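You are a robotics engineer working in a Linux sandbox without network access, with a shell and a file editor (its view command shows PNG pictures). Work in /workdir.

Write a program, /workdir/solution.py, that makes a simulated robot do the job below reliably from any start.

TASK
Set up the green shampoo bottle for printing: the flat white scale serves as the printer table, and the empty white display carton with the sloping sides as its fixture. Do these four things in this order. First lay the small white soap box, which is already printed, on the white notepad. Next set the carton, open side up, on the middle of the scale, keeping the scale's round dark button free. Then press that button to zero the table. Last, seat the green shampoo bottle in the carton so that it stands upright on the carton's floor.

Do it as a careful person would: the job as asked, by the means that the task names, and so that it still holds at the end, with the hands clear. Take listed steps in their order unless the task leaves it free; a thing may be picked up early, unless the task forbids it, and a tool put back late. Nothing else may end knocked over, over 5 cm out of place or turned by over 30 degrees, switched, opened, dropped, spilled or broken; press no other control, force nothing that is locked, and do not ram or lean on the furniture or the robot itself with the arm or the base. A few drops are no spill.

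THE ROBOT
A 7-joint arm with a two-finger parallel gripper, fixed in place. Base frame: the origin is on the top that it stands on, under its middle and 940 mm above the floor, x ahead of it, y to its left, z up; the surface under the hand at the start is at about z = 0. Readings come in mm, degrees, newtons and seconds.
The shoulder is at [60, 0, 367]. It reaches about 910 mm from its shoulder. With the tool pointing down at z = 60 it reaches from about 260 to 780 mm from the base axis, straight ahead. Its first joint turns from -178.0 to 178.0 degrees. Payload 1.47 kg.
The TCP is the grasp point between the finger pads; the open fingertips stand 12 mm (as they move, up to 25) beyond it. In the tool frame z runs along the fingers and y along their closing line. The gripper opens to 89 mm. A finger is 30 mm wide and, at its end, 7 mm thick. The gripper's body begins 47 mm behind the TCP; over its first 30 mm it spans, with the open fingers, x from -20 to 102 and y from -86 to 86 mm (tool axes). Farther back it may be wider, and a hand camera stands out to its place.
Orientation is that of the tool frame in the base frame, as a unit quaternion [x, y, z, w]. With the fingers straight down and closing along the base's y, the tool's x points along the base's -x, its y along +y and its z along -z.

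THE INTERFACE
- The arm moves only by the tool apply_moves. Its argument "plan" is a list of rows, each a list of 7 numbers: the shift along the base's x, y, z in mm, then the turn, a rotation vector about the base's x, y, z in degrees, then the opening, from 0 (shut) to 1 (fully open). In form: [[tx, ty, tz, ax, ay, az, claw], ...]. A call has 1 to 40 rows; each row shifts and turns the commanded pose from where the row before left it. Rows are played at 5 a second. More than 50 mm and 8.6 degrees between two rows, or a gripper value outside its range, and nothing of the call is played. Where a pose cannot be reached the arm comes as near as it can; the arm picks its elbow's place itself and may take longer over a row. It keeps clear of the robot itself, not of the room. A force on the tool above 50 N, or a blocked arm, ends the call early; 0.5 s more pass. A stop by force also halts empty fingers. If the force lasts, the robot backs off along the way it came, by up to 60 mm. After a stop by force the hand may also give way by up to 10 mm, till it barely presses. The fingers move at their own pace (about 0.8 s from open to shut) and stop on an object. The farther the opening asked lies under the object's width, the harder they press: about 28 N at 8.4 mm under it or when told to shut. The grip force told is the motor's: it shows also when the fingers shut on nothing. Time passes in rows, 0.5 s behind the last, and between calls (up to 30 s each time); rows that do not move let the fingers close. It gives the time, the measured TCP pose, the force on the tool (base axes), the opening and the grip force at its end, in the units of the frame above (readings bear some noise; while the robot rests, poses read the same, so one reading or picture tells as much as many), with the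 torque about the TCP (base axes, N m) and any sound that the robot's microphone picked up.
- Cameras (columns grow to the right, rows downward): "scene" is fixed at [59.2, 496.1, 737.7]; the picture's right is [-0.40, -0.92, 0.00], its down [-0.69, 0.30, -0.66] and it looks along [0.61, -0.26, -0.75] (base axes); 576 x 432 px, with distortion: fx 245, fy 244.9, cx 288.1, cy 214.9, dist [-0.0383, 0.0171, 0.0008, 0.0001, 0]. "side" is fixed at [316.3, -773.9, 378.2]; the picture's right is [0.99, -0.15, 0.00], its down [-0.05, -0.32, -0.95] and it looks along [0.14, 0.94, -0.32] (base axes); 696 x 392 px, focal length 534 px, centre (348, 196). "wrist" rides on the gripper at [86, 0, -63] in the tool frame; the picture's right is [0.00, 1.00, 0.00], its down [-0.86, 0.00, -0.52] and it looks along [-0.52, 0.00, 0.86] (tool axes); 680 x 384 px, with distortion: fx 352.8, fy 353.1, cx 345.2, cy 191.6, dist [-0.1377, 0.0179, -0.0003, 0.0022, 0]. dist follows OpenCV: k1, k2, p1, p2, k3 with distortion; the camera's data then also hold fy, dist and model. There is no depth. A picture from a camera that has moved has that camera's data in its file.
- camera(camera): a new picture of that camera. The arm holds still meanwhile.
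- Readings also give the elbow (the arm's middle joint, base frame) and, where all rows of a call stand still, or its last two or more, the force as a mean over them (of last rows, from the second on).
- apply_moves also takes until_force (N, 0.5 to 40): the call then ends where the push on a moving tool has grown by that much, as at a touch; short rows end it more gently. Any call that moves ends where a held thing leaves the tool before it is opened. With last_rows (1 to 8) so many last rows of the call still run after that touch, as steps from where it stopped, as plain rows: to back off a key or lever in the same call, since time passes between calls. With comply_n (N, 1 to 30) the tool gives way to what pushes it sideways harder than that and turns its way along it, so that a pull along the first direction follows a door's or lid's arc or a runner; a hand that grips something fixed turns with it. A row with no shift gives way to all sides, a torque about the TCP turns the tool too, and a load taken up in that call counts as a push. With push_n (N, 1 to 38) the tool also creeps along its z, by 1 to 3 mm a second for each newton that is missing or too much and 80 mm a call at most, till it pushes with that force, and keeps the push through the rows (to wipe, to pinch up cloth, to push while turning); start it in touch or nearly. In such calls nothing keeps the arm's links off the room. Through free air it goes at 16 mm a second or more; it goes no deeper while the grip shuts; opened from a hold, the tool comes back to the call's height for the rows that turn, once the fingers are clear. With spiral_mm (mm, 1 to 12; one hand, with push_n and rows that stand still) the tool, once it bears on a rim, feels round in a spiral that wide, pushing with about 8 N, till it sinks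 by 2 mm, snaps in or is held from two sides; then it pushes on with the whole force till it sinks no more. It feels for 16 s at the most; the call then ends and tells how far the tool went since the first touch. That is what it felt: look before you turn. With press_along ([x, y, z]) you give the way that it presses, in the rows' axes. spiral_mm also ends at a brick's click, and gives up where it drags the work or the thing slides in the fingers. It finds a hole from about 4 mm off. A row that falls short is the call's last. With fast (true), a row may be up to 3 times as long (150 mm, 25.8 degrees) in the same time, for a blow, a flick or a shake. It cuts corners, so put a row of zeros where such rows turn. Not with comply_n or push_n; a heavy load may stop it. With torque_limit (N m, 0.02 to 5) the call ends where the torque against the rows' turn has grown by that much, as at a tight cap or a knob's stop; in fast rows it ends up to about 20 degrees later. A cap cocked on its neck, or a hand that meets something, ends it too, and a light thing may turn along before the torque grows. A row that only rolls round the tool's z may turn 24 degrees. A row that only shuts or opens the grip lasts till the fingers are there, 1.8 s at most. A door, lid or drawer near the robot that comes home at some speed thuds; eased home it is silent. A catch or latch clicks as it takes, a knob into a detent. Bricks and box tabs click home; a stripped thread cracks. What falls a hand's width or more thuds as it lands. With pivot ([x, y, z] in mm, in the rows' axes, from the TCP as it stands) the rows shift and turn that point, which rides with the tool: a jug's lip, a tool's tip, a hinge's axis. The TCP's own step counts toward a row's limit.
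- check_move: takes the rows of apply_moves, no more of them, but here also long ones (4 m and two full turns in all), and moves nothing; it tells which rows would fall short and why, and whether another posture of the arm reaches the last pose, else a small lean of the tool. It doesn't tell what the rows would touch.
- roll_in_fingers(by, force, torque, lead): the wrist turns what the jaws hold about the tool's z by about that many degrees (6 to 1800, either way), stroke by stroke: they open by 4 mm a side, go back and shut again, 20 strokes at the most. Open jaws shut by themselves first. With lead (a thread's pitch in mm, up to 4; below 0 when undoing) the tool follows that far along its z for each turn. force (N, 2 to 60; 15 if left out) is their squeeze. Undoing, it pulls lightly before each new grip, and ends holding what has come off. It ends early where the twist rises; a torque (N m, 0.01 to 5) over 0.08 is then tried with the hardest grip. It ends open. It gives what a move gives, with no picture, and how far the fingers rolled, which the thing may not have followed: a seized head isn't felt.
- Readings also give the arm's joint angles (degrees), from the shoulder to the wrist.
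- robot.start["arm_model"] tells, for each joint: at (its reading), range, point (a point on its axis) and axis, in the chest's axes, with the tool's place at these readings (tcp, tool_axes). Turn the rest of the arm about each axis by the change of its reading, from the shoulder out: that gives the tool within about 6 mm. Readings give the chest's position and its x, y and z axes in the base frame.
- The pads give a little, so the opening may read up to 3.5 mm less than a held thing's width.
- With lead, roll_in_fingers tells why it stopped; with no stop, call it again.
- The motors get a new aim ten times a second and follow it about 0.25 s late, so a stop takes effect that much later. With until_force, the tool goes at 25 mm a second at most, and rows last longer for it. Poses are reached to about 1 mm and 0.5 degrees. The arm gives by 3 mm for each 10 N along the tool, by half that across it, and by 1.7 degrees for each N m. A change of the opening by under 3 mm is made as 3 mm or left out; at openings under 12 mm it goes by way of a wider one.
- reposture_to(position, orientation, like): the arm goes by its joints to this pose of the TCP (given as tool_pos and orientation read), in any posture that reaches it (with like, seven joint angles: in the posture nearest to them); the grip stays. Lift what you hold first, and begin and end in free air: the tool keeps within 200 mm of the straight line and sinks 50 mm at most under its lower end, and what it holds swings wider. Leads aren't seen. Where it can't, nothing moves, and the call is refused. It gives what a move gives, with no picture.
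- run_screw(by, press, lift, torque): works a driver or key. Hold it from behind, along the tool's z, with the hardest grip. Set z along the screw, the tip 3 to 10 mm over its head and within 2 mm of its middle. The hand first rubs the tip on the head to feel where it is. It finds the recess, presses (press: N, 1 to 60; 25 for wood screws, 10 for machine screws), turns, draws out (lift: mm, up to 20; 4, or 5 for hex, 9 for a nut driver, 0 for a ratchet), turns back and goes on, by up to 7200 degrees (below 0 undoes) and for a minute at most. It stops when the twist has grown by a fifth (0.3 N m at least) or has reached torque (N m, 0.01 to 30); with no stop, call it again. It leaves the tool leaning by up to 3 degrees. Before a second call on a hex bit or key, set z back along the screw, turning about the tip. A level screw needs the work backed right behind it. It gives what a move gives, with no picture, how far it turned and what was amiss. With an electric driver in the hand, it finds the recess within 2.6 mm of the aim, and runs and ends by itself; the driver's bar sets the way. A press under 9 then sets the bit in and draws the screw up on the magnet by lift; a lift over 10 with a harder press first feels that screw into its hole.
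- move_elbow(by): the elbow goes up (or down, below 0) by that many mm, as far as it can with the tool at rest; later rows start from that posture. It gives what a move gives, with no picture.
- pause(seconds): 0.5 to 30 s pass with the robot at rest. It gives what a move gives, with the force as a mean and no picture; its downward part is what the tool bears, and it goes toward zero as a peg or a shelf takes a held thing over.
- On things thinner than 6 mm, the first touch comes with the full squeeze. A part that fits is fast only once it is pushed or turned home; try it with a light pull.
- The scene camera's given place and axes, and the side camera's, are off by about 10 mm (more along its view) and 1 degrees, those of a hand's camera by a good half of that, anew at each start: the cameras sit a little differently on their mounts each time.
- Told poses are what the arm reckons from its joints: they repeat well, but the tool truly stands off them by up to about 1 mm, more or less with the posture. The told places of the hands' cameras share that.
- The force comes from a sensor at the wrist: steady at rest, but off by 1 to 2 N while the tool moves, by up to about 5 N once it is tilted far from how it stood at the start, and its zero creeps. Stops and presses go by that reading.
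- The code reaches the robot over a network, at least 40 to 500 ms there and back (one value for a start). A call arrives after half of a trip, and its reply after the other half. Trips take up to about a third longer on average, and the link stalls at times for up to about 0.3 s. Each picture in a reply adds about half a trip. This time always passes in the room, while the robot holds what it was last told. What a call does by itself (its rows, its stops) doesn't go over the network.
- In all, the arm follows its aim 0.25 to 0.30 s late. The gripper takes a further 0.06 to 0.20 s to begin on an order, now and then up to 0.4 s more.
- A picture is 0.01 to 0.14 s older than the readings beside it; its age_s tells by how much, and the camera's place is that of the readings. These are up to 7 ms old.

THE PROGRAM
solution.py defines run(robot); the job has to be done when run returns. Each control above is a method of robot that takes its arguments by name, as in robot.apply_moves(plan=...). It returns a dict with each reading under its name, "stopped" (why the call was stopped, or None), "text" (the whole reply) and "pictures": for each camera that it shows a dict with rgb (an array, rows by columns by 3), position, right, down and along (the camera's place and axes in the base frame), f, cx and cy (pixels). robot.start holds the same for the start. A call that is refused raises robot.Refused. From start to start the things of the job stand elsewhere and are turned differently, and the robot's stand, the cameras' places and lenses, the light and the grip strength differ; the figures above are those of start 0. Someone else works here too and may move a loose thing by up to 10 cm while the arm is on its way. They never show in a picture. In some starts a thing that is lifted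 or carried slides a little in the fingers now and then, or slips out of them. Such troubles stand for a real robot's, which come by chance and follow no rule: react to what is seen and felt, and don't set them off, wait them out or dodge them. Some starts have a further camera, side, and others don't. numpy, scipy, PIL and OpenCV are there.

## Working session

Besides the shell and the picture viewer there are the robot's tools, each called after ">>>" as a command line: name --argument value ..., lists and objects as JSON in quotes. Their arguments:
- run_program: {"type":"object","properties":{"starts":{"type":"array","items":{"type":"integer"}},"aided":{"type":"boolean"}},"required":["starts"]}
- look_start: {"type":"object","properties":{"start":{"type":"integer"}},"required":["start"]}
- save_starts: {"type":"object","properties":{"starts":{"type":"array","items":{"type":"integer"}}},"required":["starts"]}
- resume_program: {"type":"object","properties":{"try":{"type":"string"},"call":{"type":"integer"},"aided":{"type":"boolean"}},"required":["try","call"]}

Start 0 reads:
time: 0.0
tool_pos: [398.8, -284.9, 233.9]
orientation: [-0.001, 1.0, 0.001, 0.0]
wrist_force: [0.0, 0.0, 0.0]
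ft_torque: [0.0, 0.0, 0.0]
opening: 89.0
gripper_force: 0.1
joint angles: [-29.4, 2.2, -10.7, 130.9, 0.7, 47.0, 139.3]
elbow: [110.1, -39.4, 657.9]
chest position: [-0.0, 0.0, 367.0]
chest axes: [[1.0, 0.0, 0.0], [0.0, 1.0, 0.0], [0.0, 0.0, 1.0]]
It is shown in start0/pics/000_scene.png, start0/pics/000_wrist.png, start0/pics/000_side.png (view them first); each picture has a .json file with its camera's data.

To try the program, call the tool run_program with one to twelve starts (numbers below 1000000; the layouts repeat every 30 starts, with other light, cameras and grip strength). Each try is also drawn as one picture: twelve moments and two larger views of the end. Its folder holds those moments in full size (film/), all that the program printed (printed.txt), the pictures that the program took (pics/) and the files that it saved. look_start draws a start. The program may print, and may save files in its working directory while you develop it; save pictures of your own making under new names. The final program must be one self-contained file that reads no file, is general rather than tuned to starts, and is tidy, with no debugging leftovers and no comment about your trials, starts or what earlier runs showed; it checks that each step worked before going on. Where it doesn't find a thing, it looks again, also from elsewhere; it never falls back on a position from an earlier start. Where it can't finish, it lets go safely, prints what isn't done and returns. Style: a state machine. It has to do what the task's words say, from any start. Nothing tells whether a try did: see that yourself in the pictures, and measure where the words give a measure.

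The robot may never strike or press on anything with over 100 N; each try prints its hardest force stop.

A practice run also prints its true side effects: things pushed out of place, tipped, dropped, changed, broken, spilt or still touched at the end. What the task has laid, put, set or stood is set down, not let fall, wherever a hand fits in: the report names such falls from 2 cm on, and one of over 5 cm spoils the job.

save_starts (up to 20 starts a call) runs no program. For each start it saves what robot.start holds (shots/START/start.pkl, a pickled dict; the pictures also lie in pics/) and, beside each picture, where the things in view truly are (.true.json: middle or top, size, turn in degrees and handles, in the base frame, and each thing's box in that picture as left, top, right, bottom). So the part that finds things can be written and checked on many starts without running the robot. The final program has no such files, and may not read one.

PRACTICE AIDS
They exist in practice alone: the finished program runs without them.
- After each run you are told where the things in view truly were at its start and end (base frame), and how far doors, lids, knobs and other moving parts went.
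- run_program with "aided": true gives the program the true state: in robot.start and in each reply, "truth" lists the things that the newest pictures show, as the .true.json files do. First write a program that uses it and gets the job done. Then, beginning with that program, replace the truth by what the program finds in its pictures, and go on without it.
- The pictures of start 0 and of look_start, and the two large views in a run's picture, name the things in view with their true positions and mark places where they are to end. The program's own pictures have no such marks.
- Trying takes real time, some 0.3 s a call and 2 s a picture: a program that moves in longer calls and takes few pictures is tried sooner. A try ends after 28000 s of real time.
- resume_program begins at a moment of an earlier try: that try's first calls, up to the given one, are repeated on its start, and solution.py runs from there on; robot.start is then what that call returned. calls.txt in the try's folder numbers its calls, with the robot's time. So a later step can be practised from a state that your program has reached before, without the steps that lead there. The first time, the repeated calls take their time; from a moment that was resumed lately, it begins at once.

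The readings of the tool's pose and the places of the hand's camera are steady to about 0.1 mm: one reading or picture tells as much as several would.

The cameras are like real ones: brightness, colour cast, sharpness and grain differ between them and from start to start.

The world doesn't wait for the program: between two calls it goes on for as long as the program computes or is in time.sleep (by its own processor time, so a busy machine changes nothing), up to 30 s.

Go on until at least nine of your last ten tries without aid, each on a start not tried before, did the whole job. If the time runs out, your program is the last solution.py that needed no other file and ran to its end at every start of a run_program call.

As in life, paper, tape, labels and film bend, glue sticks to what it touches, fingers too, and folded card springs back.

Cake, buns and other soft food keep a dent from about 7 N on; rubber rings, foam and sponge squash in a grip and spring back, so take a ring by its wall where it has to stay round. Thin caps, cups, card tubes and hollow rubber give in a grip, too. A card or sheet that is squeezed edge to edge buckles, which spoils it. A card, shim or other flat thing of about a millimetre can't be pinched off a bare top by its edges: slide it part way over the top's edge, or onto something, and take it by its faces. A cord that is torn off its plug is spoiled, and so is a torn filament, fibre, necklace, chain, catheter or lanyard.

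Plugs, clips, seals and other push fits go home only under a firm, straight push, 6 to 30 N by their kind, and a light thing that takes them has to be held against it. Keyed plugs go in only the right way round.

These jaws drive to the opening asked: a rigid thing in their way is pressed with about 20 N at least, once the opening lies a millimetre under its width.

```bash
cd /workdir; ls -laR . | head -50; cat start0/pics/*.json; nproc; python3 -c "import cv2, scipy, numpy; print(cv2.__version__, scipy.__version__, numpy.__version__)"
```

```text
.:
total 16
drwxr-xr-x  4 agent agent 4096 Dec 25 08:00 .
drwxr-xr-x 22 root  root  4096 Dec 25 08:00 ..
drwxr-xr-x  2 agent agent 4096 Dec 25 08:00 pics
drwxr-xr-x  3 agent agent 4096 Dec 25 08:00 start0

./pics:
total 8
drwxr-xr-x 2 agent agent 4096 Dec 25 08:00 .
drwxr-xr-x 4 agent agent 4096 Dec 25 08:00 ..

./start0:
total 12
drwxr-xr-x 3 agent agent 4096 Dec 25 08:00 .
drwxr-xr-x 4 agent agent 4096 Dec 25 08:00 ..
drwxr-xr-x 2 agent agent 4096 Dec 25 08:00 pics

./start0/pics:
total 1092
drwxr-xr-x 2 agent agent   4096 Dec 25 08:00 .
drwxr-xr-x 3 agent agent   4096 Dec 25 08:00 ..
-rw-r--r-- 1 agent agent    273 Jan  1  1970 000_scene.json
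-rw-r--r-- 1 agent agent 298052 Jan  1  1970 000_scene.png
-rw-r--r-- 1 agent agent    196 Jan  1  1970 000_side.json
-rw-r--r-- 1 agent agent 434402 Jan  1  1970 000_side.png
-rw-r--r-- 1 agent agent    272 Jan  1  1970 000_wrist.json
-rw-r--r-- 1 agent agent 358606 Jan  1  1970 000_wrist.png
{"position": [59.2, 496.1, 737.7], "right": [-0.3978, -0.9175, 0.0], "down": [-0.6887, 0.2986, -0.6606], "along": [0.6061, -0.2628, -0.7507], "f": 245.0, "cx": 288.1, "cy": 214.9, "fy": 244.9, "dist": [-0.0383, 0.0171, 0.0008, 0.0001, 0], "model": "radial", "age_s": 0.034}{"position": [316.3, -773.9, 378.2], "right": [0.9883, -0.1526, 0.0], "down": [-0.0489, -0.3169, -0.9472], "along": [0.1445, 0.9361, -0.3207], "f": 533.9, "cx": 348.0, "cy": 196.0, "age_s": 0.019}{"position": [313.1, -284.3, 297.4], "right": [-0.0015, 1.0, 0.0014], "down": [0.8557, 0.0006, 0.5175], "along": [0.5174, 0.0021, -0.8557], "f": 352.8, "cx": 345.2, "cy": 191.6, "fy": 353.1, "dist": [-0.1377, 0.0179, -0.0003, 0.0022, 0], "model": "radial", "age_s": 0.022}2
4.12.0 1.16.1 2.3.5
```

View /workdir/start0/pics/000_scene.png

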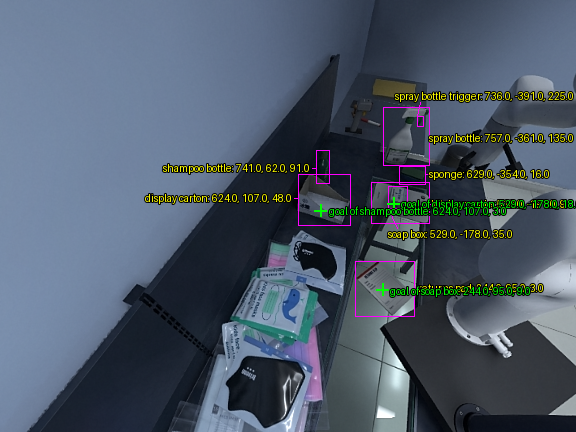

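View /workdir/start0/pics/000_wrist.png

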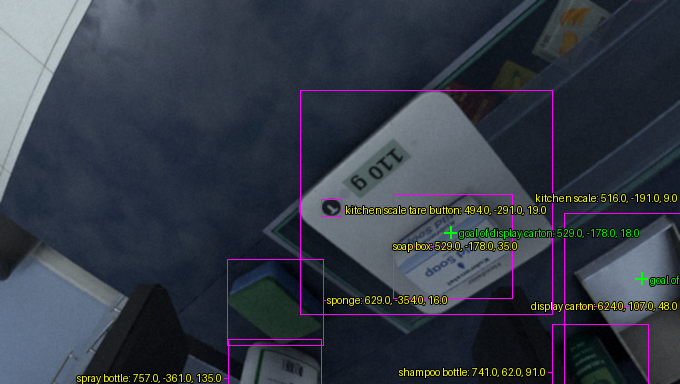

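View /workdir/start0/pics/000_side.png

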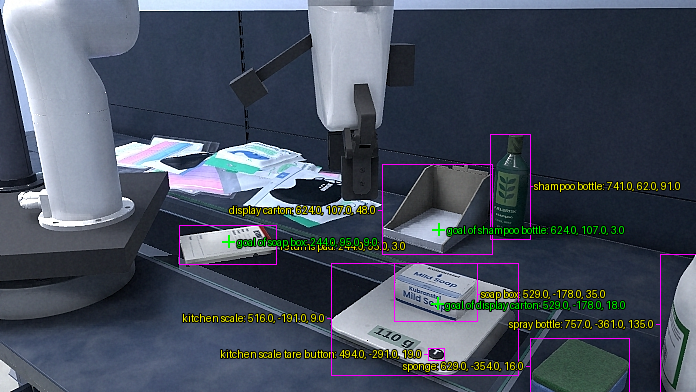

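>>> save_starts --starts '[0,1,2,3,4,5,6,7,8,9,10,11,12,13,14,15,16,17,18,19]'

```text
shots/0: start.pkl, pics/000_scene.true.json, pics/000_wrist.true.json, pics/000_side.true.json
shots/1: start.pkl, pics/000_scene.true.json, pics/000_wrist.true.json, pics/000_side.true.json
shots/2: start.pkl, pics/000_scene.true.json, pics/000_wrist.true.json, pics/000_side.true.json
shots/3: start.pkl, pics/000_scene.true.json, pics/000_wrist.true.json, pics/000_side.true.json
shots/4: start.pkl, pics/000_scene.true.json, pics/000_wrist.true.json, pics/000_side.true.json
shots/5: start.pkl, pics/000_scene.true.json, pics/000_wrist.true.json, pics/000_side.true.json
shots/6: start.pkl, pics/000_scene.true.json, pics/000_wrist.true.json, pics/000_side.true.json
shots/7: start.pkl, pics/000_scene.true.json, pics/000_wrist.true.json, pics/000_side.true.json
shots/8: start.pkl, pics/000_scene.true.json, pics/000_wrist.true.json, pics/000_side.true.json
shots/9: start.pkl, pics/000_scene.true.json, pics/000_wrist.true.json, pics/000_side.true.json
shots/10: start.pkl, pics/000_scene.true.json, pics/000_wrist.true.json, pics/000_side.true.json
shots/11: start.pkl, pics/000_scene.true.json, pics/000_wrist.true.json, pics/000_side.true.json
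shots/12: start.pkl, pics/000_scene.true.json, pics/000_wrist.true.json, pics/000_side.true.json
shots/13: start.pkl, pics/000_scene.true.json, pics/000_wrist.true.json, pics/000_side.true.json
shots/14: start.pkl, pics/000_scene.true.json, pics/000_wrist.true.json, pics/000_side.true.json
shots/15: start.pkl, pics/000_scene.true.json, pics/000_wrist.true.json, pics/000_side.true.json
shots/16: start.pkl, pics/000_scene.true.json, pics/000_wrist.true.json, pics/000_side.true.json
shots/17: start.pkl, pics/000_scene.true.json, pics/000_wrist.true.json, pics/000_side.true.json
shots/18: start.pkl, pics/000_scene.true.json, pics/000_wrist.true.json, pics/000_side.true.json
shots/19: start.pkl, pics/000_scene.true.json, pics/000_wrist.true.json, pics/000_side.true.json
```

```bash
cd /workdir; ls shots/0 shots/0/pics; for f in shots/0/pics/*.true.json; do echo $f; cat $f; echo; done; python3 -c "
import pickle
d=pickle.load(open('shots/0/start.pkl','rb'))
for k,v in d.items():
    if k=='pictures':
        for c,p in v.items(): print(c,{a:(b if a!='rgb' else b.shape) for a,b in p.items()})
    else: print(k,':',v)
"
```

```text
shots/0:
pics
start.pkl

shots/0/pics:
000_scene.json
000_scene.png
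000_scene.true.json
000_side.json
000_side.png
000_side.true.json
000_wrist.json
000_wrist.png
000_wrist.true.json
shots/0/pics/000_scene.true.json
{"time_s": 0.0, "things": [{"name": "soap box", "centre": [529.0, -178.0, 35.0], "size": [92.0, 62.0, 34.0], "yaw": -45.0, "tilt": 0, "foot_top_z": [18.0, 52.0], "box": [388, 186, 407, 208]}, {"name": "returns pad", "centre": [244.0, 95.0, 3.0], "size": [105.0, 148.0, 6.0], "yaw": -77.0, "tilt": 0, "foot_top_z": [0.0, 6.0], "box": [355, 261, 414, 316]}, {"name": "display carton", "centre": [624.0, 107.0, 48.0], "size": [122.0, 182.0, 95.0], "yaw": -46.0, "tilt": 0, "foot_top_z": [0.0, 95.0], "box": [298, 174, 350, 225]}, {"name": "kitchen scale pan", "top": [529.0, -178.0, 18.0], "size": [146.0, 140.0], "yaw": -45.0}, {"name": "kitchen scale tare button", "centre": [494.0, -291.0, 19.0], "handles": [[494.0, -291.0, 21.0]], "moves": "slides", "axis": [0.0, 0.0, -1.0], "now": -0.0, "shut_open": [0.0, 2.0]}, {"name": "shampoo bottle", "centre": [741.0, 62.0, 91.0], "size": [58.0, 45.0, 182.0], "yaw": -46.0, "tilt": 0, "foot_top_z": [0.0, 182.0], "box": [316, 150, 329, 183]}, {"name": "display carton", "top": [624.0, 107.0, 3.0], "size": [116.0, 176.0], "yaw": -46.0}, {"name": "kitchen scale", "centre": [516.0, -191.0, 9.0], "size": [170.0, 220.0, 18.0], "yaw": -45.0, "tilt": 0, "foot_top_z": [0.0, 18.0], "box": [371, 182, 429, 223]}, {"name": "sponge", "centre": [629.0, -354.0, 16.0], "corners": [[649.0, -303.0, 3.0], [575.0, -355.0, 3.0], [610.0, -404.0, 17.0], [683.0, -352.0, 29.0]], "top_z": 32.0, "box": [399, 166, 425, 184]}, {"name": "spray bottle trigger", "centre": [736.0, -391.0, 225.0], "handles": [[732.0, -396.0, 220.0]], "moves": "turns", "axis": [0.82, -0.57, 0.0], "pivot": [738.0, -387.0, 248.0], "now": -0.0, "shut_open":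 [0.0, 20.0], "box": [417, 116, 423, 126]}, {"name": "spray bottle", "centre": [757.0, -361.0, 135.0], "size": [111.0, 58.0, 270.0], "yaw": 55.0, "tilt": 0, "foot_top_z": [0.0, 270.0], "box": [383, 107, 429, 165]}]}
shots/0/pics/000_side.true.json
{"time_s": 0.0, "things": [{"name": "soap box", "centre": [529.0, -178.0, 35.0], "size": [92.0, 62.0, 34.0], "yaw": -45.0, "tilt": 0, "foot_top_z": [18.0, 52.0], "box": [394, 263, 477, 321]}, {"name": "returns pad", "centre": [244.0, 95.0, 3.0], "size": [105.0, 148.0, 6.0], "yaw": -77.0, "tilt": 0, "foot_top_z": [0.0, 6.0], "box": [179, 225, 276, 264]}, {"name": "display carton", "centre": [624.0, 107.0, 48.0], "size": [122.0, 182.0, 95.0], "yaw": -46.0, "tilt": 0, "foot_top_z": [0.0, 95.0], "box": [382, 164, 492, 254]}, {"name": "kitchen scale pan", "top": [529.0, -178.0, 18.0], "size": [146.0, 140.0], "yaw": -45.0}, {"name": "kitchen scale tare button", "centre": [494.0, -291.0, 19.0], "handles": [[494.0, -291.0, 21.0]], "moves": "slides", "axis": [0.0, 0.0, -1.0], "now": -0.0, "shut_open": [0.0, 2.0], "box": [428, 348, 444, 360]}, {"name": "shampoo bottle", "centre": [741.0, 62.0, 91.0], "size": [58.0, 45.0, 182.0], "yaw": -46.0, "tilt": 0, "foot_top_z": [0.0, 182.0], "box": [490, 134, 530, 239]}, {"name": "display carton", "top": [624.0, 107.0, 3.0], "size": [116.0, 176.0], "yaw": -46.0}, {"name": "kitchen scale", "centre": [516.0, -191.0, 9.0], "size": [170.0, 220.0, 18.0], "yaw": -45.0, "tilt": 0, "foot_top_z": [0.0, 18.0], "box": [331, 263, 518, 375]}, {"name": "sponge", "centre": [629.0, -354.0, 16.0], "corners": [[649.0, -303.0, 3.0], [575.0, -355.0, 3.0], [610.0, -404.0, 17.0], [683.0, -352.0, 29.0]], "top_z": 32.0, "box": [530, 338, 629, 392]}, {"name": "spray bottle trigger", "centre": [736.0, -391.0, 225.0], "handles":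 [[732.0, -396.0, 220.0]], "moves": "turns", "axis": [0.82, -0.57, 0.0], "pivot": [738.0, -387.0, 248.0], "now": -0.0, "shut_open": [0.0, 20.0]}, {"name": "spray bottle", "centre": [757.0, -361.0, 135.0], "size": [111.0, 58.0, 270.0], "yaw": 55.0, "tilt": 0, "foot_top_z": [0.0, 270.0], "box": [660, 254, 696, 392]}]}
shots/0/pics/000_wrist.true.json
{"time_s": 0.0, "things": [{"name": "soap box", "centre": [529.0, -178.0, 35.0], "size": [92.0, 62.0, 34.0], "yaw": -45.0, "tilt": 0, "foot_top_z": [18.0, 52.0], "box": [393, 194, 512, 298]}, {"name": "returns pad", "centre": [244.0, 95.0, 3.0], "size": [105.0, 148.0, 6.0], "yaw": -77.0, "tilt": 0, "foot_top_z": [0.0, 6.0]}, {"name": "display carton", "centre": [624.0, 107.0, 48.0], "size": [122.0, 182.0, 95.0], "yaw": -46.0, "tilt": 0, "foot_top_z": [0.0, 95.0], "box": [564, 213, 717, 403]}, {"name": "kitchen scale pan", "top": [529.0, -178.0, 18.0], "size": [146.0, 140.0], "yaw": -45.0}, {"name": "kitchen scale tare button", "centre": [494.0, -291.0, 19.0], "handles": [[494.0, -291.0, 21.0]], "moves": "slides", "axis": [0.0, 0.0, -1.0], "now": -0.0, "shut_open": [0.0, 2.0], "box": [321, 199, 341, 216]}, {"name": "shampoo bottle", "centre": [741.0, 62.0, 91.0], "size": [58.0, 45.0, 182.0], "yaw": -46.0, "tilt": 0, "foot_top_z": [0.0, 182.0], "box": [552, 324, 648, 416]}, {"name": "display carton", "top": [624.0, 107.0, 3.0], "size": [116.0, 176.0], "yaw": -46.0}, {"name": "kitchen scale", "centre": [516.0, -191.0, 9.0], "size": [170.0, 220.0, 18.0], "yaw": -45.0, "tilt": 0, "foot_top_z": [0.0, 18.0], "box": [300, 90, 552, 314]}, {"name": "sponge", "centre": [629.0, -354.0, 16.0], "corners": [[649.0, -303.0, 3.0], [575.0, -355.0, 3.0], [610.0, -404.0, 17.0], [683.0, -352.0, 29.0]], "top_z": 32.0, "box": [227, 259, 323, 345]},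 {"name": "spray bottle trigger", "centre": [736.0, -391.0, 225.0], "handles": [[732.0, -396.0, 220.0]], "moves": "turns", "axis": [0.82, -0.57, 0.0], "pivot": [738.0, -387.0, 248.0], "now": -0.0, "shut_open": [0.0, 20.0]}, {"name": "spray bottle", "centre": [757.0, -361.0, 135.0], "size": [111.0, 58.0, 270.0], "yaw": 55.0, "tilt": 0, "foot_top_z": [0.0, 270.0], "box": [228, 339, 321, 427]}]}
stopped : None
text : time: 0.0
tool_pos: [398.8, -284.9, 233.9]
orientation: [-0.001, 1.0, 0.001, 0.0]
wrist_force: [0.0, 0.0, 0.0]
ft_torque: [0.0, 0.0, 0.0]
opening: 89.0
gripper_force: 0.1
joint angles: [-29.4, 2.2, -10.7, 130.9, 0.7, 47.0, 139.3]
elbow: [110.1, -39.4, 657.9]
chest position: [-0.0, 0.0, 367.0]
chest axes: [[1.0, 0.0, 0.0], [0.0, 1.0, 0.0], [0.0, 0.0, 1.0]]
time : 0.0
tool_pos : [398.8, -284.9, 233.9]
orientation : [-0.001, 1.0, 0.001, 0.0]
wrist_force : [0.0, 0.0, 0.0]
ft_torque : [0.0, 0.0, 0.0]
opening : 89.0
gripper_force : 0.1
joint angles : [-29.4, 2.2, -10.7, 130.9, 0.7, 47.0, 139.3]
elbow : [110.1, -39.4, 657.9]
chest position : [-0.0, 0.0, 367.0]
chest axes : [[1.0, 0.0, 0.0], [0.0, 1.0, 0.0], [0.0, 0.0, 1.0]]
scene {'position': array([ 59.2, 496.1, 737.7]), 'right': array([-0.3978, -0.9175,  0.    ]), 'down': array([-0.6887,  0.2986, -0.6606]), 'along': array([ 0.6061, -0.2628, -0.7507]), 'f': 245.0, 'cx': 288.1, 'cy': 214.9, 'fy': 244.9, 'dist': array([-0.0383,  0.0171,  0.0008,  0.0001,  0.    ]), 'model': 'radial', 'age_s': 0.034, 'rgb': (432, 576, 3)}
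wrist {'position': array([ 313.1, -284.3,  297.4]), 'right': array([-0.0015,  1.    ,  0.0014]), 'down': array([8.557e-01, 6.000e-04, 5.175e-01]), 'along': array([ 0.5174,  0.0021, -0.8557]), 'f': 352.8, 'cx': 345.2, 'cy': 191.6, 'fy': 353.1, 'dist': array([-0.1377,  0.0179, -0.0003,  0.0022,  0.    ]), 'model': 'radial', 'age_s': 0.022, 'rgb': (384, 680, 3)}
side {'position': array([ 316.3, -773.9,  378.2]), 'right': array([ 0.9883, -0.1526,  0.    ]), 'down': array([-0.0489, -0.3169, -0.9472]), 'along': array([ 0.1445,  0.9361, -0.3207]), 'f': 533.9, 'cx': 348.0, 'cy': 196.0, 'age_s': 0.019, 'rgb': (392, 696, 3)}
arm_model : {'at': [-29.43, 2.24, -10.7, 130.85, 0.66, 46.99, 139.29], 'range': [[-175.0, 175.0], [-116.0, 118.0], [-175.0, 175.0], [-3.0, 181.0], [-175.0, 175.0], [-95.0, 178.0], [-175.0, 175.0]], 'point': [[60.0, 0.0, 0.0], [60.0, 0.0, 0.0], [70.0, -5.6, 292.8], [110.1, -39.4, 290.8], [341.1, -235.8, 113.6], [341.1, -235.8, 113.6], [398.8, -285.1, 16.5]], 'axis': [[0.0, 0.0, 1.0], [0.4913, 0.871, 0.0], [0.0341, -0.0192, 0.9992], [0.6444, 0.7647, -0.0073], [0.5556, -0.4746, -0.6827], [0.6503, 0.7596, 0.0011], [0.0002, 0.0013, -1.0]], 'slides': [False, False, False, False, False, False, False], 'tcp': [398.9, -284.9, -133.3], 'tool_axes': [[-1.0, -0.0025, -0.0002], [-0.0025, 1.0, 0.0013], [0.0002, 0.0013, -1.0]]}
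```

```bash
cd /workdir; mkdir -p dev; cat > dev/summ.py <<'E'
import pickle, json, glob, sys
for s in range(int(sys.argv[1]),int(sys.argv[2])):
    d=pickle.load(open(f'shots/{s}/start.pkl','rb'))
    th={}
    for f in glob.glob(f'shots/{s}/pics/*.true.json'):
        for t in json.load(open(f))['things']:
            th[(t['name'],'centre' in t)]=t
    print('==',s,d['tool_pos'],d['orientation'],d['joint angles'],{c:(p['rgb'].shape[:2],round(p['f']),list(p['position'].round())) for c,p in d['pictures'].items()}.__repr__().replace('np.float64',''))
    for k,t in sorted(th.items()):
        if 'trigger' in k[0] or not k[1]: continue
        print('   ',k[0],t.get('centre'),t.get('size'),t.get('yaw'))
E
python3 dev/summ.py 0 20
```

```text
== 0 [398.8, -284.9, 233.9] [-0.001, 1.0, 0.001, 0.0] [-29.4, 2.2, -10.7, 130.9, 0.7, 47.0, 139.3] {'scene': ((432, 576), 245, [(59.0), (496.0), (738.0)]), 'wrist': ((384, 680), 353, [(313.0), (-284.0), (297.0)]), 'side': ((392, 696), 534, [(316.0), (-774.0), (378.0)])}
    display carton [624.0, 107.0, 48.0] [122.0, 182.0, 95.0] -46.0
    kitchen scale [516.0, -191.0, 9.0] [170.0, 220.0, 18.0] -45.0
    kitchen scale tare button [494.0, -291.0, 19.0] None None
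    returns pad [244.0, 95.0, 3.0] [105.0, 148.0, 6.0] -77.0
    shampoo bottle [741.0, 62.0, 91.0] [58.0, 45.0, 182.0] -46.0
    soap box [529.0, -178.0, 35.0] [92.0, 62.0, 34.0] -45.0
    sponge [629.0, -354.0, 16.0] None None
    spray bottle [757.0, -361.0, 135.0] [111.0, 58.0, 270.0] 55.0
== 1 [461.8, -29.8, 288.6] [0.0, 1.0, 0.0, 0.0] [74.3, -35.1, -70.1, 132.2, -36.3, 66.1, -155.3] {'scene': ((432, 576), 242, [(219.0), (-490.0), (738.0)]), 'wrist': ((384, 680), 353, [(376.0), (-31.0), (352.0)]), 'side': ((392, 696), 538, [(-64.0), (-731.0), (391.0)])}
    black cloth mask pack [359.0, 300.0, 27.0] [190.0, 180.0, 22.0] 54.0
    display carton [664.0, 50.0, 48.0] [122.0, 182.0, 95.0] 133.0
    kids mask pack [399.0, 289.0, 6.0] [140.0, 190.0, 12.0] 121.0
    kitchen scale [481.0, -155.0, 9.0] [170.0, 220.0, 18.0] -45.0
    kitchen scale tare button [459.0, -255.0, 19.0] None None
    returns pad [240.0, 27.0, 3.0] [105.0, 148.0, 6.0] -152.0
    shampoo bottle [842.0, -33.0, 91.0] [58.0, 45.0, 182.0] -22.0
    soap box [494.0, -143.0, 35.0] [92.0, 62.0, 34.0] -45.0
    sponge [594.0, -318.0, 16.0] None None
    spray bottle [721.0, -325.0, 135.0] [111.0, 58.0, 270.0] 55.0
== 2 [126.3, 353.0, 303.9] [0.0, 1.0, 0.0, 0.0] [72.5, -20.1, 6.4, 140.8, 2.5, 59.1, -102.8] {'scene': ((432, 576), 306, [(397.0), (-488.0), (580.0)]), 'wrist': ((384, 680), 353, [(39.0), (354.0), (368.0)]), 'side': ((392, 696), 538, [(806.0), (-786.0), (404.0)])}
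    black cloth mask pack [-136.0, 403.0, 31.0] [190.0, 180.0, 27.0] 148.0
    display carton [261.0, 408.0, 48.0] [122.0, 182.0, 95.0] 8.0
    kids mask pack [-156.0, 438.0, 57.0] [140.0, 188.0, 24.0] 179.0
    kitchen scale tare button [505.0, 44.0, 19.0] None None
    pink and green mask pack [45.0, 410.0, 22.0] [125.0, 248.0, 19.0] -164.0
    returns pad [254.0, 148.0, 3.0] [105.0, 148.0, 6.0] 119.0
    shampoo bottle [568.0, 355.0, 91.0] [58.0, 45.0, 182.0] -1.0
    soap box [450.0, 148.0, 35.0] [92.0, 62.0, 34.0] 0.0
== 3 [246.5, 369.5, 272.6] [0.0, 1.0, 0.0, 0.0] [57.1, -6.7, 6.0, 133.8, 0.9, 52.9, -117.5] {'scene': ((432, 576), 258, [(47.0), (-639.0), (740.0)]), 'wrist': ((384, 680), 353, [(162.0), (369.0), (336.0)]), 'side': ((392, 696), 538, [(1014.0), (-205.0), (391.0)])}
    black cloth mask pack [-136.0, 403.0, 31.0] [190.0, 180.0, 27.0] 148.0
    display carton [521.0, 346.0, 48.0] [122.0, 182.0, 95.0] 112.0
    kids mask pack [-149.0, 412.0, 67.0] [141.0, 187.0, 29.0] -173.0
    kitchen scale [450.0, 130.0, 9.0] [170.0, 220.0, 18.0] 0.0
    kitchen scale tare button [505.0, 44.0, 19.0] None None
    pink and green mask pack [45.0, 410.0, 22.0] [125.0, 248.0, 19.0] -164.0
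    returns pad [250.0, 163.0, 3.0] [105.0, 148.0, 6.0] -85.0
    shampoo bottle [429.0, 489.0, 91.0] [58.0, 45.0, 182.0] 23.0
    soap box [450.0, 148.0, 35.0] [92.0, 62.0, 34.0] 0.0
== 4 [345.2, -242.5, 305.6] [0.0, 1.0, 0.0, 0.001] [-47.7, -17.1, 6.9, 138.0, 2.4, 58.9, 137.7] {'scene': ((432, 576), 260, [(54.0), (491.0), (737.0)]), 'wrist': ((384, 680), 353, [(260.0), (-241.0), (369.0)]), 'side': ((392, 696), 538, [(-28.0), (726.0), (414.0)])}
    display carton [684.0, 71.0, 48.0] [122.0, 182.0, 95.0] 93.0
    kitchen scale [516.0, -191.0, 9.0] [170.0, 220.0, 18.0] -45.0
    kitchen scale tare button [494.0, -291.0, 19.0] None None
    returns pad [257.0, 98.0, 3.0] [105.0, 148.0, 6.0] 45.0
    shampoo bottle [820.0, -223.0, 91.0] [58.0, 45.0, 182.0] -91.0
    soap box [529.0, -178.0, 35.0] [92.0, 62.0, 34.0] -45.0
    sponge [629.0, -354.0, 16.0] None None
== 5 [478.1, -206.8, 330.6] [-0.001, 1.0, 0.0, 0.0] [-28.5, -0.6, 2.2, 117.1, 0.0, 63.6, 153.6] {'scene': ((432, 576), 278, [(56.0), (-494.0), (737.0)]), 'wrist': ((384, 680), 353, [(391.0), (-208.0), (394.0)]), 'side': ((392, 696), 538, [(422.0), (801.0), (333.0)])}
    black cloth mask pack [466.0, 108.0, 27.0] [190.0, 180.0, 22.0] 9.0
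    display carton [519.0, -201.0, 48.0] [122.0, 182.0, 95.0] 49.0
    kids mask pack [487.0, 72.0, 6.0] [140.0, 190.0, 12.0] 76.0
    kitchen scale [230.0, -300.0, 9.0] [170.0, 220.0, 18.0] -90.0
    kitchen scale tare button [144.0, -355.0, 19.0] None None
    pink and green mask pack [510.0, 105.0, 22.0] [125.0, 248.0, 19.0] 106.0
    returns pad [239.0, 158.0, 3.0] [105.0, 148.0, 6.0] -160.0
    shampoo bottle [537.0, -496.0, 91.0] [58.0, 45.0, 182.0] 64.0
    soap box [248.0, -300.0, 35.0] [92.0, 62.0, 34.0] -90.0
== 6 [409.5, 134.2, 266.0] [-0.002, 1.0, 0.0, 0.001] [71.5, -20.8, -48.6, 141.4, -19.2, 54.2, -143.8] {'scene': ((432, 576), 231, [(50.0), (638.0), (580.0)]), 'wrist': ((384, 680), 353, [(322.0), (134.0), (329.0)]), 'side': ((392, 696), 538, [(-508.0), (1094.0), (584.0)])}
    display carton [467.0, 216.0, 48.0] [122.0, 182.0, 95.0] 84.0
    kitchen scale [304.0, 21.0, 9.0] [170.0, 220.0, 18.0] -45.0
    returns pad [66.0, 289.0, 3.0] [105.0, 148.0, 6.0] 64.0
    shampoo bottle [741.0, 134.0, 91.0] [58.0, 45.0, 182.0] 130.0
    soap box [317.0, 34.0, 35.0] [92.0, 62.0, 34.0] -45.0
    sponge [417.0, -141.0, 16.0] None None
    spray bottle [544.0, -148.0, 135.0] [111.0, 58.0, 270.0] 55.0
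== 7 [435.5, 171.1, 304.2] [-0.001, 1.0, 0.0, 0.0] [73.6, -13.7, -46.5, 130.7, -11.6, 59.4, -146.2] {'scene': ((432, 576), 245, [(58.0), (493.0), (578.0)]), 'wrist': ((384, 680), 353, [(349.0), (170.0), (368.0)]), 'side': ((392, 696), 538, [(716.0), (-364.0), (446.0)])}
    display carton [405.0, 470.0, 48.0] [122.0, 182.0, 95.0] 169.0
    kitchen scale [450.0, 230.0, 9.0] [170.0, 220.0, 18.0] 0.0
    kitchen scale tare button [505.0, 144.0, 19.0] None None
    returns pad [259.0, 191.0, 3.0] [105.0, 148.0, 6.0] -13.0
    shampoo bottle [521.0, 528.0, 91.0] [58.0, 45.0, 182.0] 84.0
    soap box [450.0, 248.0, 35.0] [92.0, 62.0, 34.0] 0.0
    sponge [645.0, 195.0, 16.0] None None
    spray bottle [740.0, 280.0, 135.0] [111.0, 58.0, 270.0] 100.0
== 8 [359.7, -197.9, 327.9] [0.0, 1.0, 0.0, 0.0] [-54.6, -22.7, 19.1, 137.9, 8.1, 63.9, 139.5] {'scene': ((432, 576), 261, [(400.0), (-641.0), (737.0)]), 'wrist': ((384, 680), 353, [(275.0), (-198.0), (392.0)]), 'side': ((392, 696), 538, [(954.0), (-908.0), (616.0)])}
    display carton [600.0, 289.0, 48.0] [122.0, 182.0, 95.0] 81.0
    kitchen scale tare button [605.0, -6.0, 19.0] None None
    returns pad [313.0, -153.0, 3.0] [105.0, 148.0, 6.0] -134.0
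    shampoo bottle [644.0, 425.0, 91.0] [58.0, 45.0, 182.0] -26.0
    soap box [550.0, 98.0, 35.0] [92.0, 62.0, 34.0] 0.0
== 9 [311.1, 223.3, 291.9] [0.0, 1.0, 0.0, 0.0] [43.9, -23.9, -2.2, 146.2, -1.0, 57.8, -137.4] {'scene': ((432, 576), 267, [(58.0), (-495.0), (738.0)]), 'wrist': ((384, 680), 353, [(226.0), (223.0), (356.0)]), 'side': ((392, 696), 538, [(128.0), (-1124.0), (385.0)])}
    black cloth mask pack [-36.0, 353.0, 31.0] [190.0, 180.0, 27.0] 148.0
    display carton [393.0, 319.0, 48.0] [122.0, 182.0, 95.0] 81.0
    kids mask pack [-49.0, 362.0, 67.0] [141.0, 187.0, 29.0] -173.0
    kitchen scale [550.0, 80.0, 9.0] [170.0, 220.0, 18.0] 0.0
    returns pad [286.0, -140.0, 3.0] [105.0, 148.0, 6.0] 0.0
    shampoo bottle [758.0, 255.0, 91.0] [58.0, 45.0, 182.0] -101.0
    soap box [550.0, 98.0, 35.0] [92.0, 62.0, 34.0] 0.0
== 10 [534.4, 7.1, 227.4] [0.001, 1.0, 0.0, 0.0] [-73.1, 41.3, 83.3, 121.2, -47.4, 63.0, -145.5] {'scene': ((432, 576), 263, [(58.0), (-494.0), (569.0)]), 'wrist': ((384, 680), 353, [(447.0), (8.0), (291.0)]), 'side': ((392, 696), 538, [(940.0), (-902.0), (625.0)])}
    black cloth mask pack [342.0, 316.0, 27.0] [190.0, 180.0, 22.0] 99.0
    display carton [752.0, 345.0, 48.0] [122.0, 182.0, 95.0] 80.0
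    kids mask pack [378.0, 337.0, 6.0] [140.0, 190.0, 12.0] 166.0
    kitchen scale [750.0, 80.0, 9.0] [170.0, 220.0, 18.0] 0.0
    kitchen scale tare button [805.0, -6.0, 19.0] None None
    returns pad [312.0, 128.0, 3.0] [105.0, 148.0, 6.0] 97.0
    shampoo bottle [867.0, 471.0, 91.0] [58.0, 45.0, 182.0] 112.0
    soap box [750.0, 98.0, 35.0] [92.0, 62.0, 34.0] 0.0
== 11 [522.0, -113.4, 230.5] [0.0, 1.0, 0.0, 0.0] [11.1, 9.0, -25.5, 123.9, 5.2, 48.0, 162.4] {'scene': ((432, 576), 283, [(57.0), (-490.0), (740.0)]), 'wrist': ((384, 680), 353, [(436.0), (-112.0), (294.0)]), 'side': ((392, 696), 538, [(802.0), (-668.0), (378.0)])}
    display carton [398.0, 409.0, 48.0] [122.0, 182.0, 95.0] 71.0
    kitchen scale [500.0, 130.0, 9.0] [170.0, 220.0, 18.0] 0.0
    kitchen scale tare button [555.0, 44.0, 19.0] None None
    returns pad [299.0, -85.0, 3.0] [105.0, 148.0, 6.0] -61.0
    shampoo bottle [736.0, 420.0, 91.0] [58.0, 45.0, 182.0] -119.0
    soap box [500.0, 148.0, 35.0] [92.0, 62.0, 34.0] 0.0
    sponge [695.0, 95.0, 16.0] None None
    spray bottle [790.0, 180.0, 135.0] [111.0, 58.0, 270.0] 100.0
== 12 [453.5, 94.2, 339.5] [0.0, 1.0, 0.0, 0.001] [94.8, -42.1, -65.7, 125.8, -38.7, 77.8, -134.2] {'scene': ((432, 576), 207, [(400.0), (491.0), (577.0)]), 'wrist': ((384, 680), 353, [(369.0), (94.0), (399.0)]), 'side': ((392, 696), 538, [(602.0), (-442.0), (418.0)])}
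    display carton [288.0, 444.0, 48.0] [122.0, 182.0, 95.0] -108.0
    kitchen scale [450.0, 180.0, 9.0] [170.0, 220.0, 18.0] 0.0
    kitchen scale tare button [505.0, 94.0, 19.0] None None
    returns pad [266.0, 217.0, 3.0] [105.0, 148.0, 6.0] -101.0
    shampoo bottle [554.0, 360.0, 91.0] [58.0, 45.0, 182.0] 46.0
    soap box [450.0, 198.0, 35.0] [92.0, 62.0, 34.0] 0.0
    sponge [645.0, 145.0, 16.0] None None
    spray bottle [740.0, 230.0, 135.0] [111.0, 58.0, 270.0] 100.0
== 13 [346.1, 360.7, 264.3] [0.0, 1.0, 0.0, 0.0] [45.8, 2.5, 5.9, 124.9, -0.3, 52.6, -128.1] {'scene': ((432, 576), 268, [(48.0), (-489.0), (739.0)]), 'wrist': ((384, 680), 353, [(260.0), (360.0), (328.0)]), 'side': ((392, 696), 538, [(611.0), (-537.0), (305.0)])}
    black cloth mask pack [-8.0, 416.0, 27.0] [190.0, 180.0, 22.0] 99.0
    display carton [366.0, 447.0, 48.0] [122.0, 182.0, 95.0] -77.0
    kids mask pack [28.0, 437.0, 6.0] [140.0, 190.0, 12.0] 166.0
    kitchen scale [400.0, 180.0, 9.0] [170.0, 220.0, 18.0] 0.0
    kitchen scale tare button [455.0, 94.0, 19.0] None None
    pink and green mask pack [-5.0, 460.0, 22.0] [125.0, 248.0, 19.0] -164.0
    returns pad [227.0, 170.0, 3.0] [105.0, 148.0, 6.0] -170.0
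    shampoo bottle [562.0, 526.0, 91.0] [58.0, 45.0, 182.0] 58.0
    soap box [400.0, 198.0, 35.0] [92.0, 62.0, 34.0] 0.0
    sponge [595.0, 145.0, 16.0] None None
    spray bottle [690.0, 230.0, 135.0] [111.0, 58.0, 270.0] 100.0
== 14 [214.5, 292.7, 238.3] [0.002, 1.0, 0.001, 0.0] [55.7, -19.8, 6.5, 152.4, 3.0, 47.3, -120.0] {'scene': ((432, 576), 230, [(400.0), (494.0), (575.0)]), 'wrist': ((384, 680), 353, [(129.0), (292.0), (302.0)]), 'side': ((392, 696), 538, [(886.0), (-884.0), (529.0)])}
    black cloth mask pack [-136.0, 453.0, 31.0] [190.0, 180.0, 27.0] 148.0
    display carton [296.0, 457.0, 48.0] [122.0, 182.0, 95.0] -48.0
    kids mask pack [-149.0, 462.0, 67.0] [141.0, 187.0, 29.0] -173.0
    kitchen scale [450.0, 180.0, 9.0] [170.0, 220.0, 18.0] 0.0
    kitchen scale tare button [505.0, 94.0, 19.0] None None
    pink and green mask pack [45.0, 460.0, 22.0] [125.0, 248.0, 19.0] -164.0
    returns pad [249.0, 12.0, 3.0] [105.0, 148.0, 6.0] 71.0
    shampoo bottle [672.0, 475.0, 91.0] [58.0, 45.0, 182.0] 102.0
    soap box [450.0, 198.0, 35.0] [92.0, 62.0, 34.0] 0.0
== 15 [467.1, -242.1, 303.2] [0.0, 1.0, 0.0, 0.0] [-65.8, 2.6, 35.6, 118.5, -1.8, 59.4, 150.6] {'scene': ((432, 576), 267, [(397.0), (637.0), (742.0)]), 'wrist': ((384, 680), 353, [(381.0), (-241.0), (367.0)]), 'side': ((392, 696), 538, [(-303.0), (-1294.0), (363.0)])}
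    display carton [490.0, -273.0, 48.0] [122.0, 182.0, 95.0] -26.0
    kitchen scale [230.0, -200.0, 9.0] [170.0, 220.0, 18.0] -90.0
    returns pad [199.0, 122.0, 3.0] [105.0, 148.0, 6.0] 69.0
    shampoo bottle [546.0, -517.0, 91.0] [58.0, 45.0, 182.0] 85.0
    soap box [248.0, -200.0, 35.0] [92.0, 62.0, 34.0] -90.0
    sponge [195.0, -395.0, 16.0] None None
    spray bottle [280.0, -490.0, 135.0] [111.0, 58.0, 270.0] 10.0
== 16 [441.4, 139.1, 329.4] [-0.001, 1.0, 0.0, 0.0] [95.8, -33.8, -64.8, 127.5, -32.1, 71.4, -133.5] {'scene': ((432, 576), 242, [(218.0), (-638.0), (740.0)]), 'wrist': ((384, 680), 353, [(356.0), (139.0), (393.0)]), 'side': ((392, 696), 538, [(-75.0), (-860.0), (371.0)])}
    black cloth mask pack [259.0, 382.0, 31.0] [190.0, 180.0, 27.0] 103.0
    display carton [675.0, 41.0, 48.0] [122.0, 182.0, 95.0] 37.0
    kids mask pack [298.0, 423.0, 21.0] [140.0, 190.0, 12.0] 55.0
    kitchen scale tare button [459.0, -326.0, 19.0] None None
    pink and green mask pack [393.0, 258.0, 22.0] [125.0, 248.0, 19.0] 151.0
    returns pad [154.0, -181.0, 3.0] [105.0, 148.0, 6.0] -2.0
    shampoo bottle [820.0, -53.0, 91.0] [58.0, 45.0, 182.0] -19.0
    soap box [494.0, -213.0, 35.0] [92.0, 62.0, 34.0] -45.0
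== 17 [239.5, -462.2, 278.5] [-0.002, 1.0, -0.001, 0.001] [-66.9, 7.7, -2.0, 115.9, 0.4, 56.3, 110.7] {'scene': ((432, 576), 306, [(399.0), (-642.0), (576.0)]), 'wrist': ((384, 680), 353, [(153.0), (-462.0), (342.0)]), 'side': ((392, 696), 538, [(576.0), (-1047.0), (380.0)])}
    display carton [604.0, -103.0, 48.0] [122.0, 182.0, 95.0] -157.0
    kitchen scale [516.0, -403.0, 9.0] [170.0, 220.0, 18.0] -45.0
    kitchen scale tare button [494.0, -503.0, 19.0] None None
    returns pad [141.0, -341.0, 3.0] [105.0, 148.0, 6.0] 147.0
    shampoo bottle [670.0, -301.0, 91.0] [58.0, 45.0, 182.0] -139.0
    soap box [529.0, -390.0, 35.0] [92.0, 62.0, 34.0] -45.0
== 18 [265.5, 325.3, 252.8] [-0.001, 1.0, -0.001, 0.0] [50.8, -10.4, 6.9, 141.1, 1.6, 49.3, -123.6] {'scene': ((432, 576), 229, [(228.0), (-492.0), (579.0)]), 'wrist': ((384, 680), 353, [(179.0), (327.0), (317.0)]), 'side': ((392, 696), 538, [(388.0), (-547.0), (495.0)])}
    black cloth mask pack [-86.0, 453.0, 31.0] [190.0, 180.0, 27.0] 148.0
    display carton [502.0, 449.0, 48.0] [122.0, 182.0, 95.0] 112.0
    kids mask pack [-99.0, 462.0, 67.0] [141.0, 187.0, 29.0] -173.0
    kitchen scale [500.0, 180.0, 9.0] [170.0, 220.0, 18.0] 0.0
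    kitchen scale tare button [555.0, 94.0, 19.0] None None
    pink and green mask pack [95.0, 460.0, 22.0] [125.0, 248.0, 19.0] -164.0
    returns pad [211.0, 165.0, 3.0] [105.0, 148.0, 6.0] -18.0
    shampoo bottle [683.0, 422.0, 91.0] [58.0, 45.0, 182.0] -39.0
    soap box [500.0, 198.0, 35.0] [92.0, 62.0, 34.0] 0.0
== 19 [413.9, 324.6, 282.3] [-0.001, 1.0, 0.0, 0.0] [35.9, 4.7, 6.8, 119.0, -0.7, 56.3, -137.1] {'scene': ((432, 576), 268, [(403.0), (-488.0), (580.0)]), 'wrist': ((384, 680), 353, [(328.0), (325.0), (346.0)]), 'side': ((392, 696), 538, [(247.0), (-800.0), (508.0)])}
    black cloth mask pack [259.0, 452.0, 31.0] [190.0, 180.0, 27.0] 103.0
    display carton [619.0, 120.0, 48.0] [122.0, 182.0, 95.0] 73.0
    kids mask pack [298.0, 494.0, 21.0] [140.0, 190.0, 12.0] 55.0
    kitchen scale tare button [459.0, -255.0, 19.0] None None
    pink and green mask pack [393.0, 329.0, 22.0] [125.0, 248.0, 19.0] 151.0
    purple and pink mask pack [114.0, 472.0, 23.0] [125.0, 250.0, 19.0] 68.0
    returns pad [262.0, 51.0, 3.0] [105.0, 148.0, 6.0] -154.0
    shampoo bottle [802.0, -111.0, 91.0] [58.0, 45.0, 182.0] -23.0
    soap box [494.0, -143.0, 35.0] [92.0, 62.0, 34.0] -45.0
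```

```bash
cd /workdir; cat > dev/mont.py <<'E'
import cv2, numpy as np, sys
def mont(files,out,cols=3,w=None,gam=1.0):
    ims=[cv2.imread(f) for f in files]
    if w: ims=[cv2.resize(i,(w,int(i.shape[0]*w/i.shape[1])),interpolation=cv2.INTER_AREA if w<i.shape[1] else cv2.INTER_CUBIC) for i in ims]
    H=max(i.shape[0] for i in ims);W=max(i.shape[1] for i in ims)
    rows=(len(ims)+cols-1)//cols
    M=np.zeros((rows*H,cols*W,3),np.uint8)
    for k,i in enumerate(ims):
        i=(255*(i/255.)**gam).astype(np.uint8)
        cv2.putText(i,files[k][-34:],(3,12),0,0.4,(0,255,255),1)
        M[k//cols*H:k//cols*H+i.shape[0],k%cols*W:k%cols*W+i.shape[1]]=i
    cv2.imwrite(out,M)
if __name__=='__main__':
    mont(sys.argv[4:],sys.argv[1],int(sys.argv[2]),int(sys.argv[3]) or None)
E
python3 dev/mont.py dev/m1.png 3 0 shots/{0..8}/pics/000_scene.png; python3 dev/mont.py dev/m2.png 3 0 shots/{0..11}/pics/000_wrist.png
```

```text
(no output)
```

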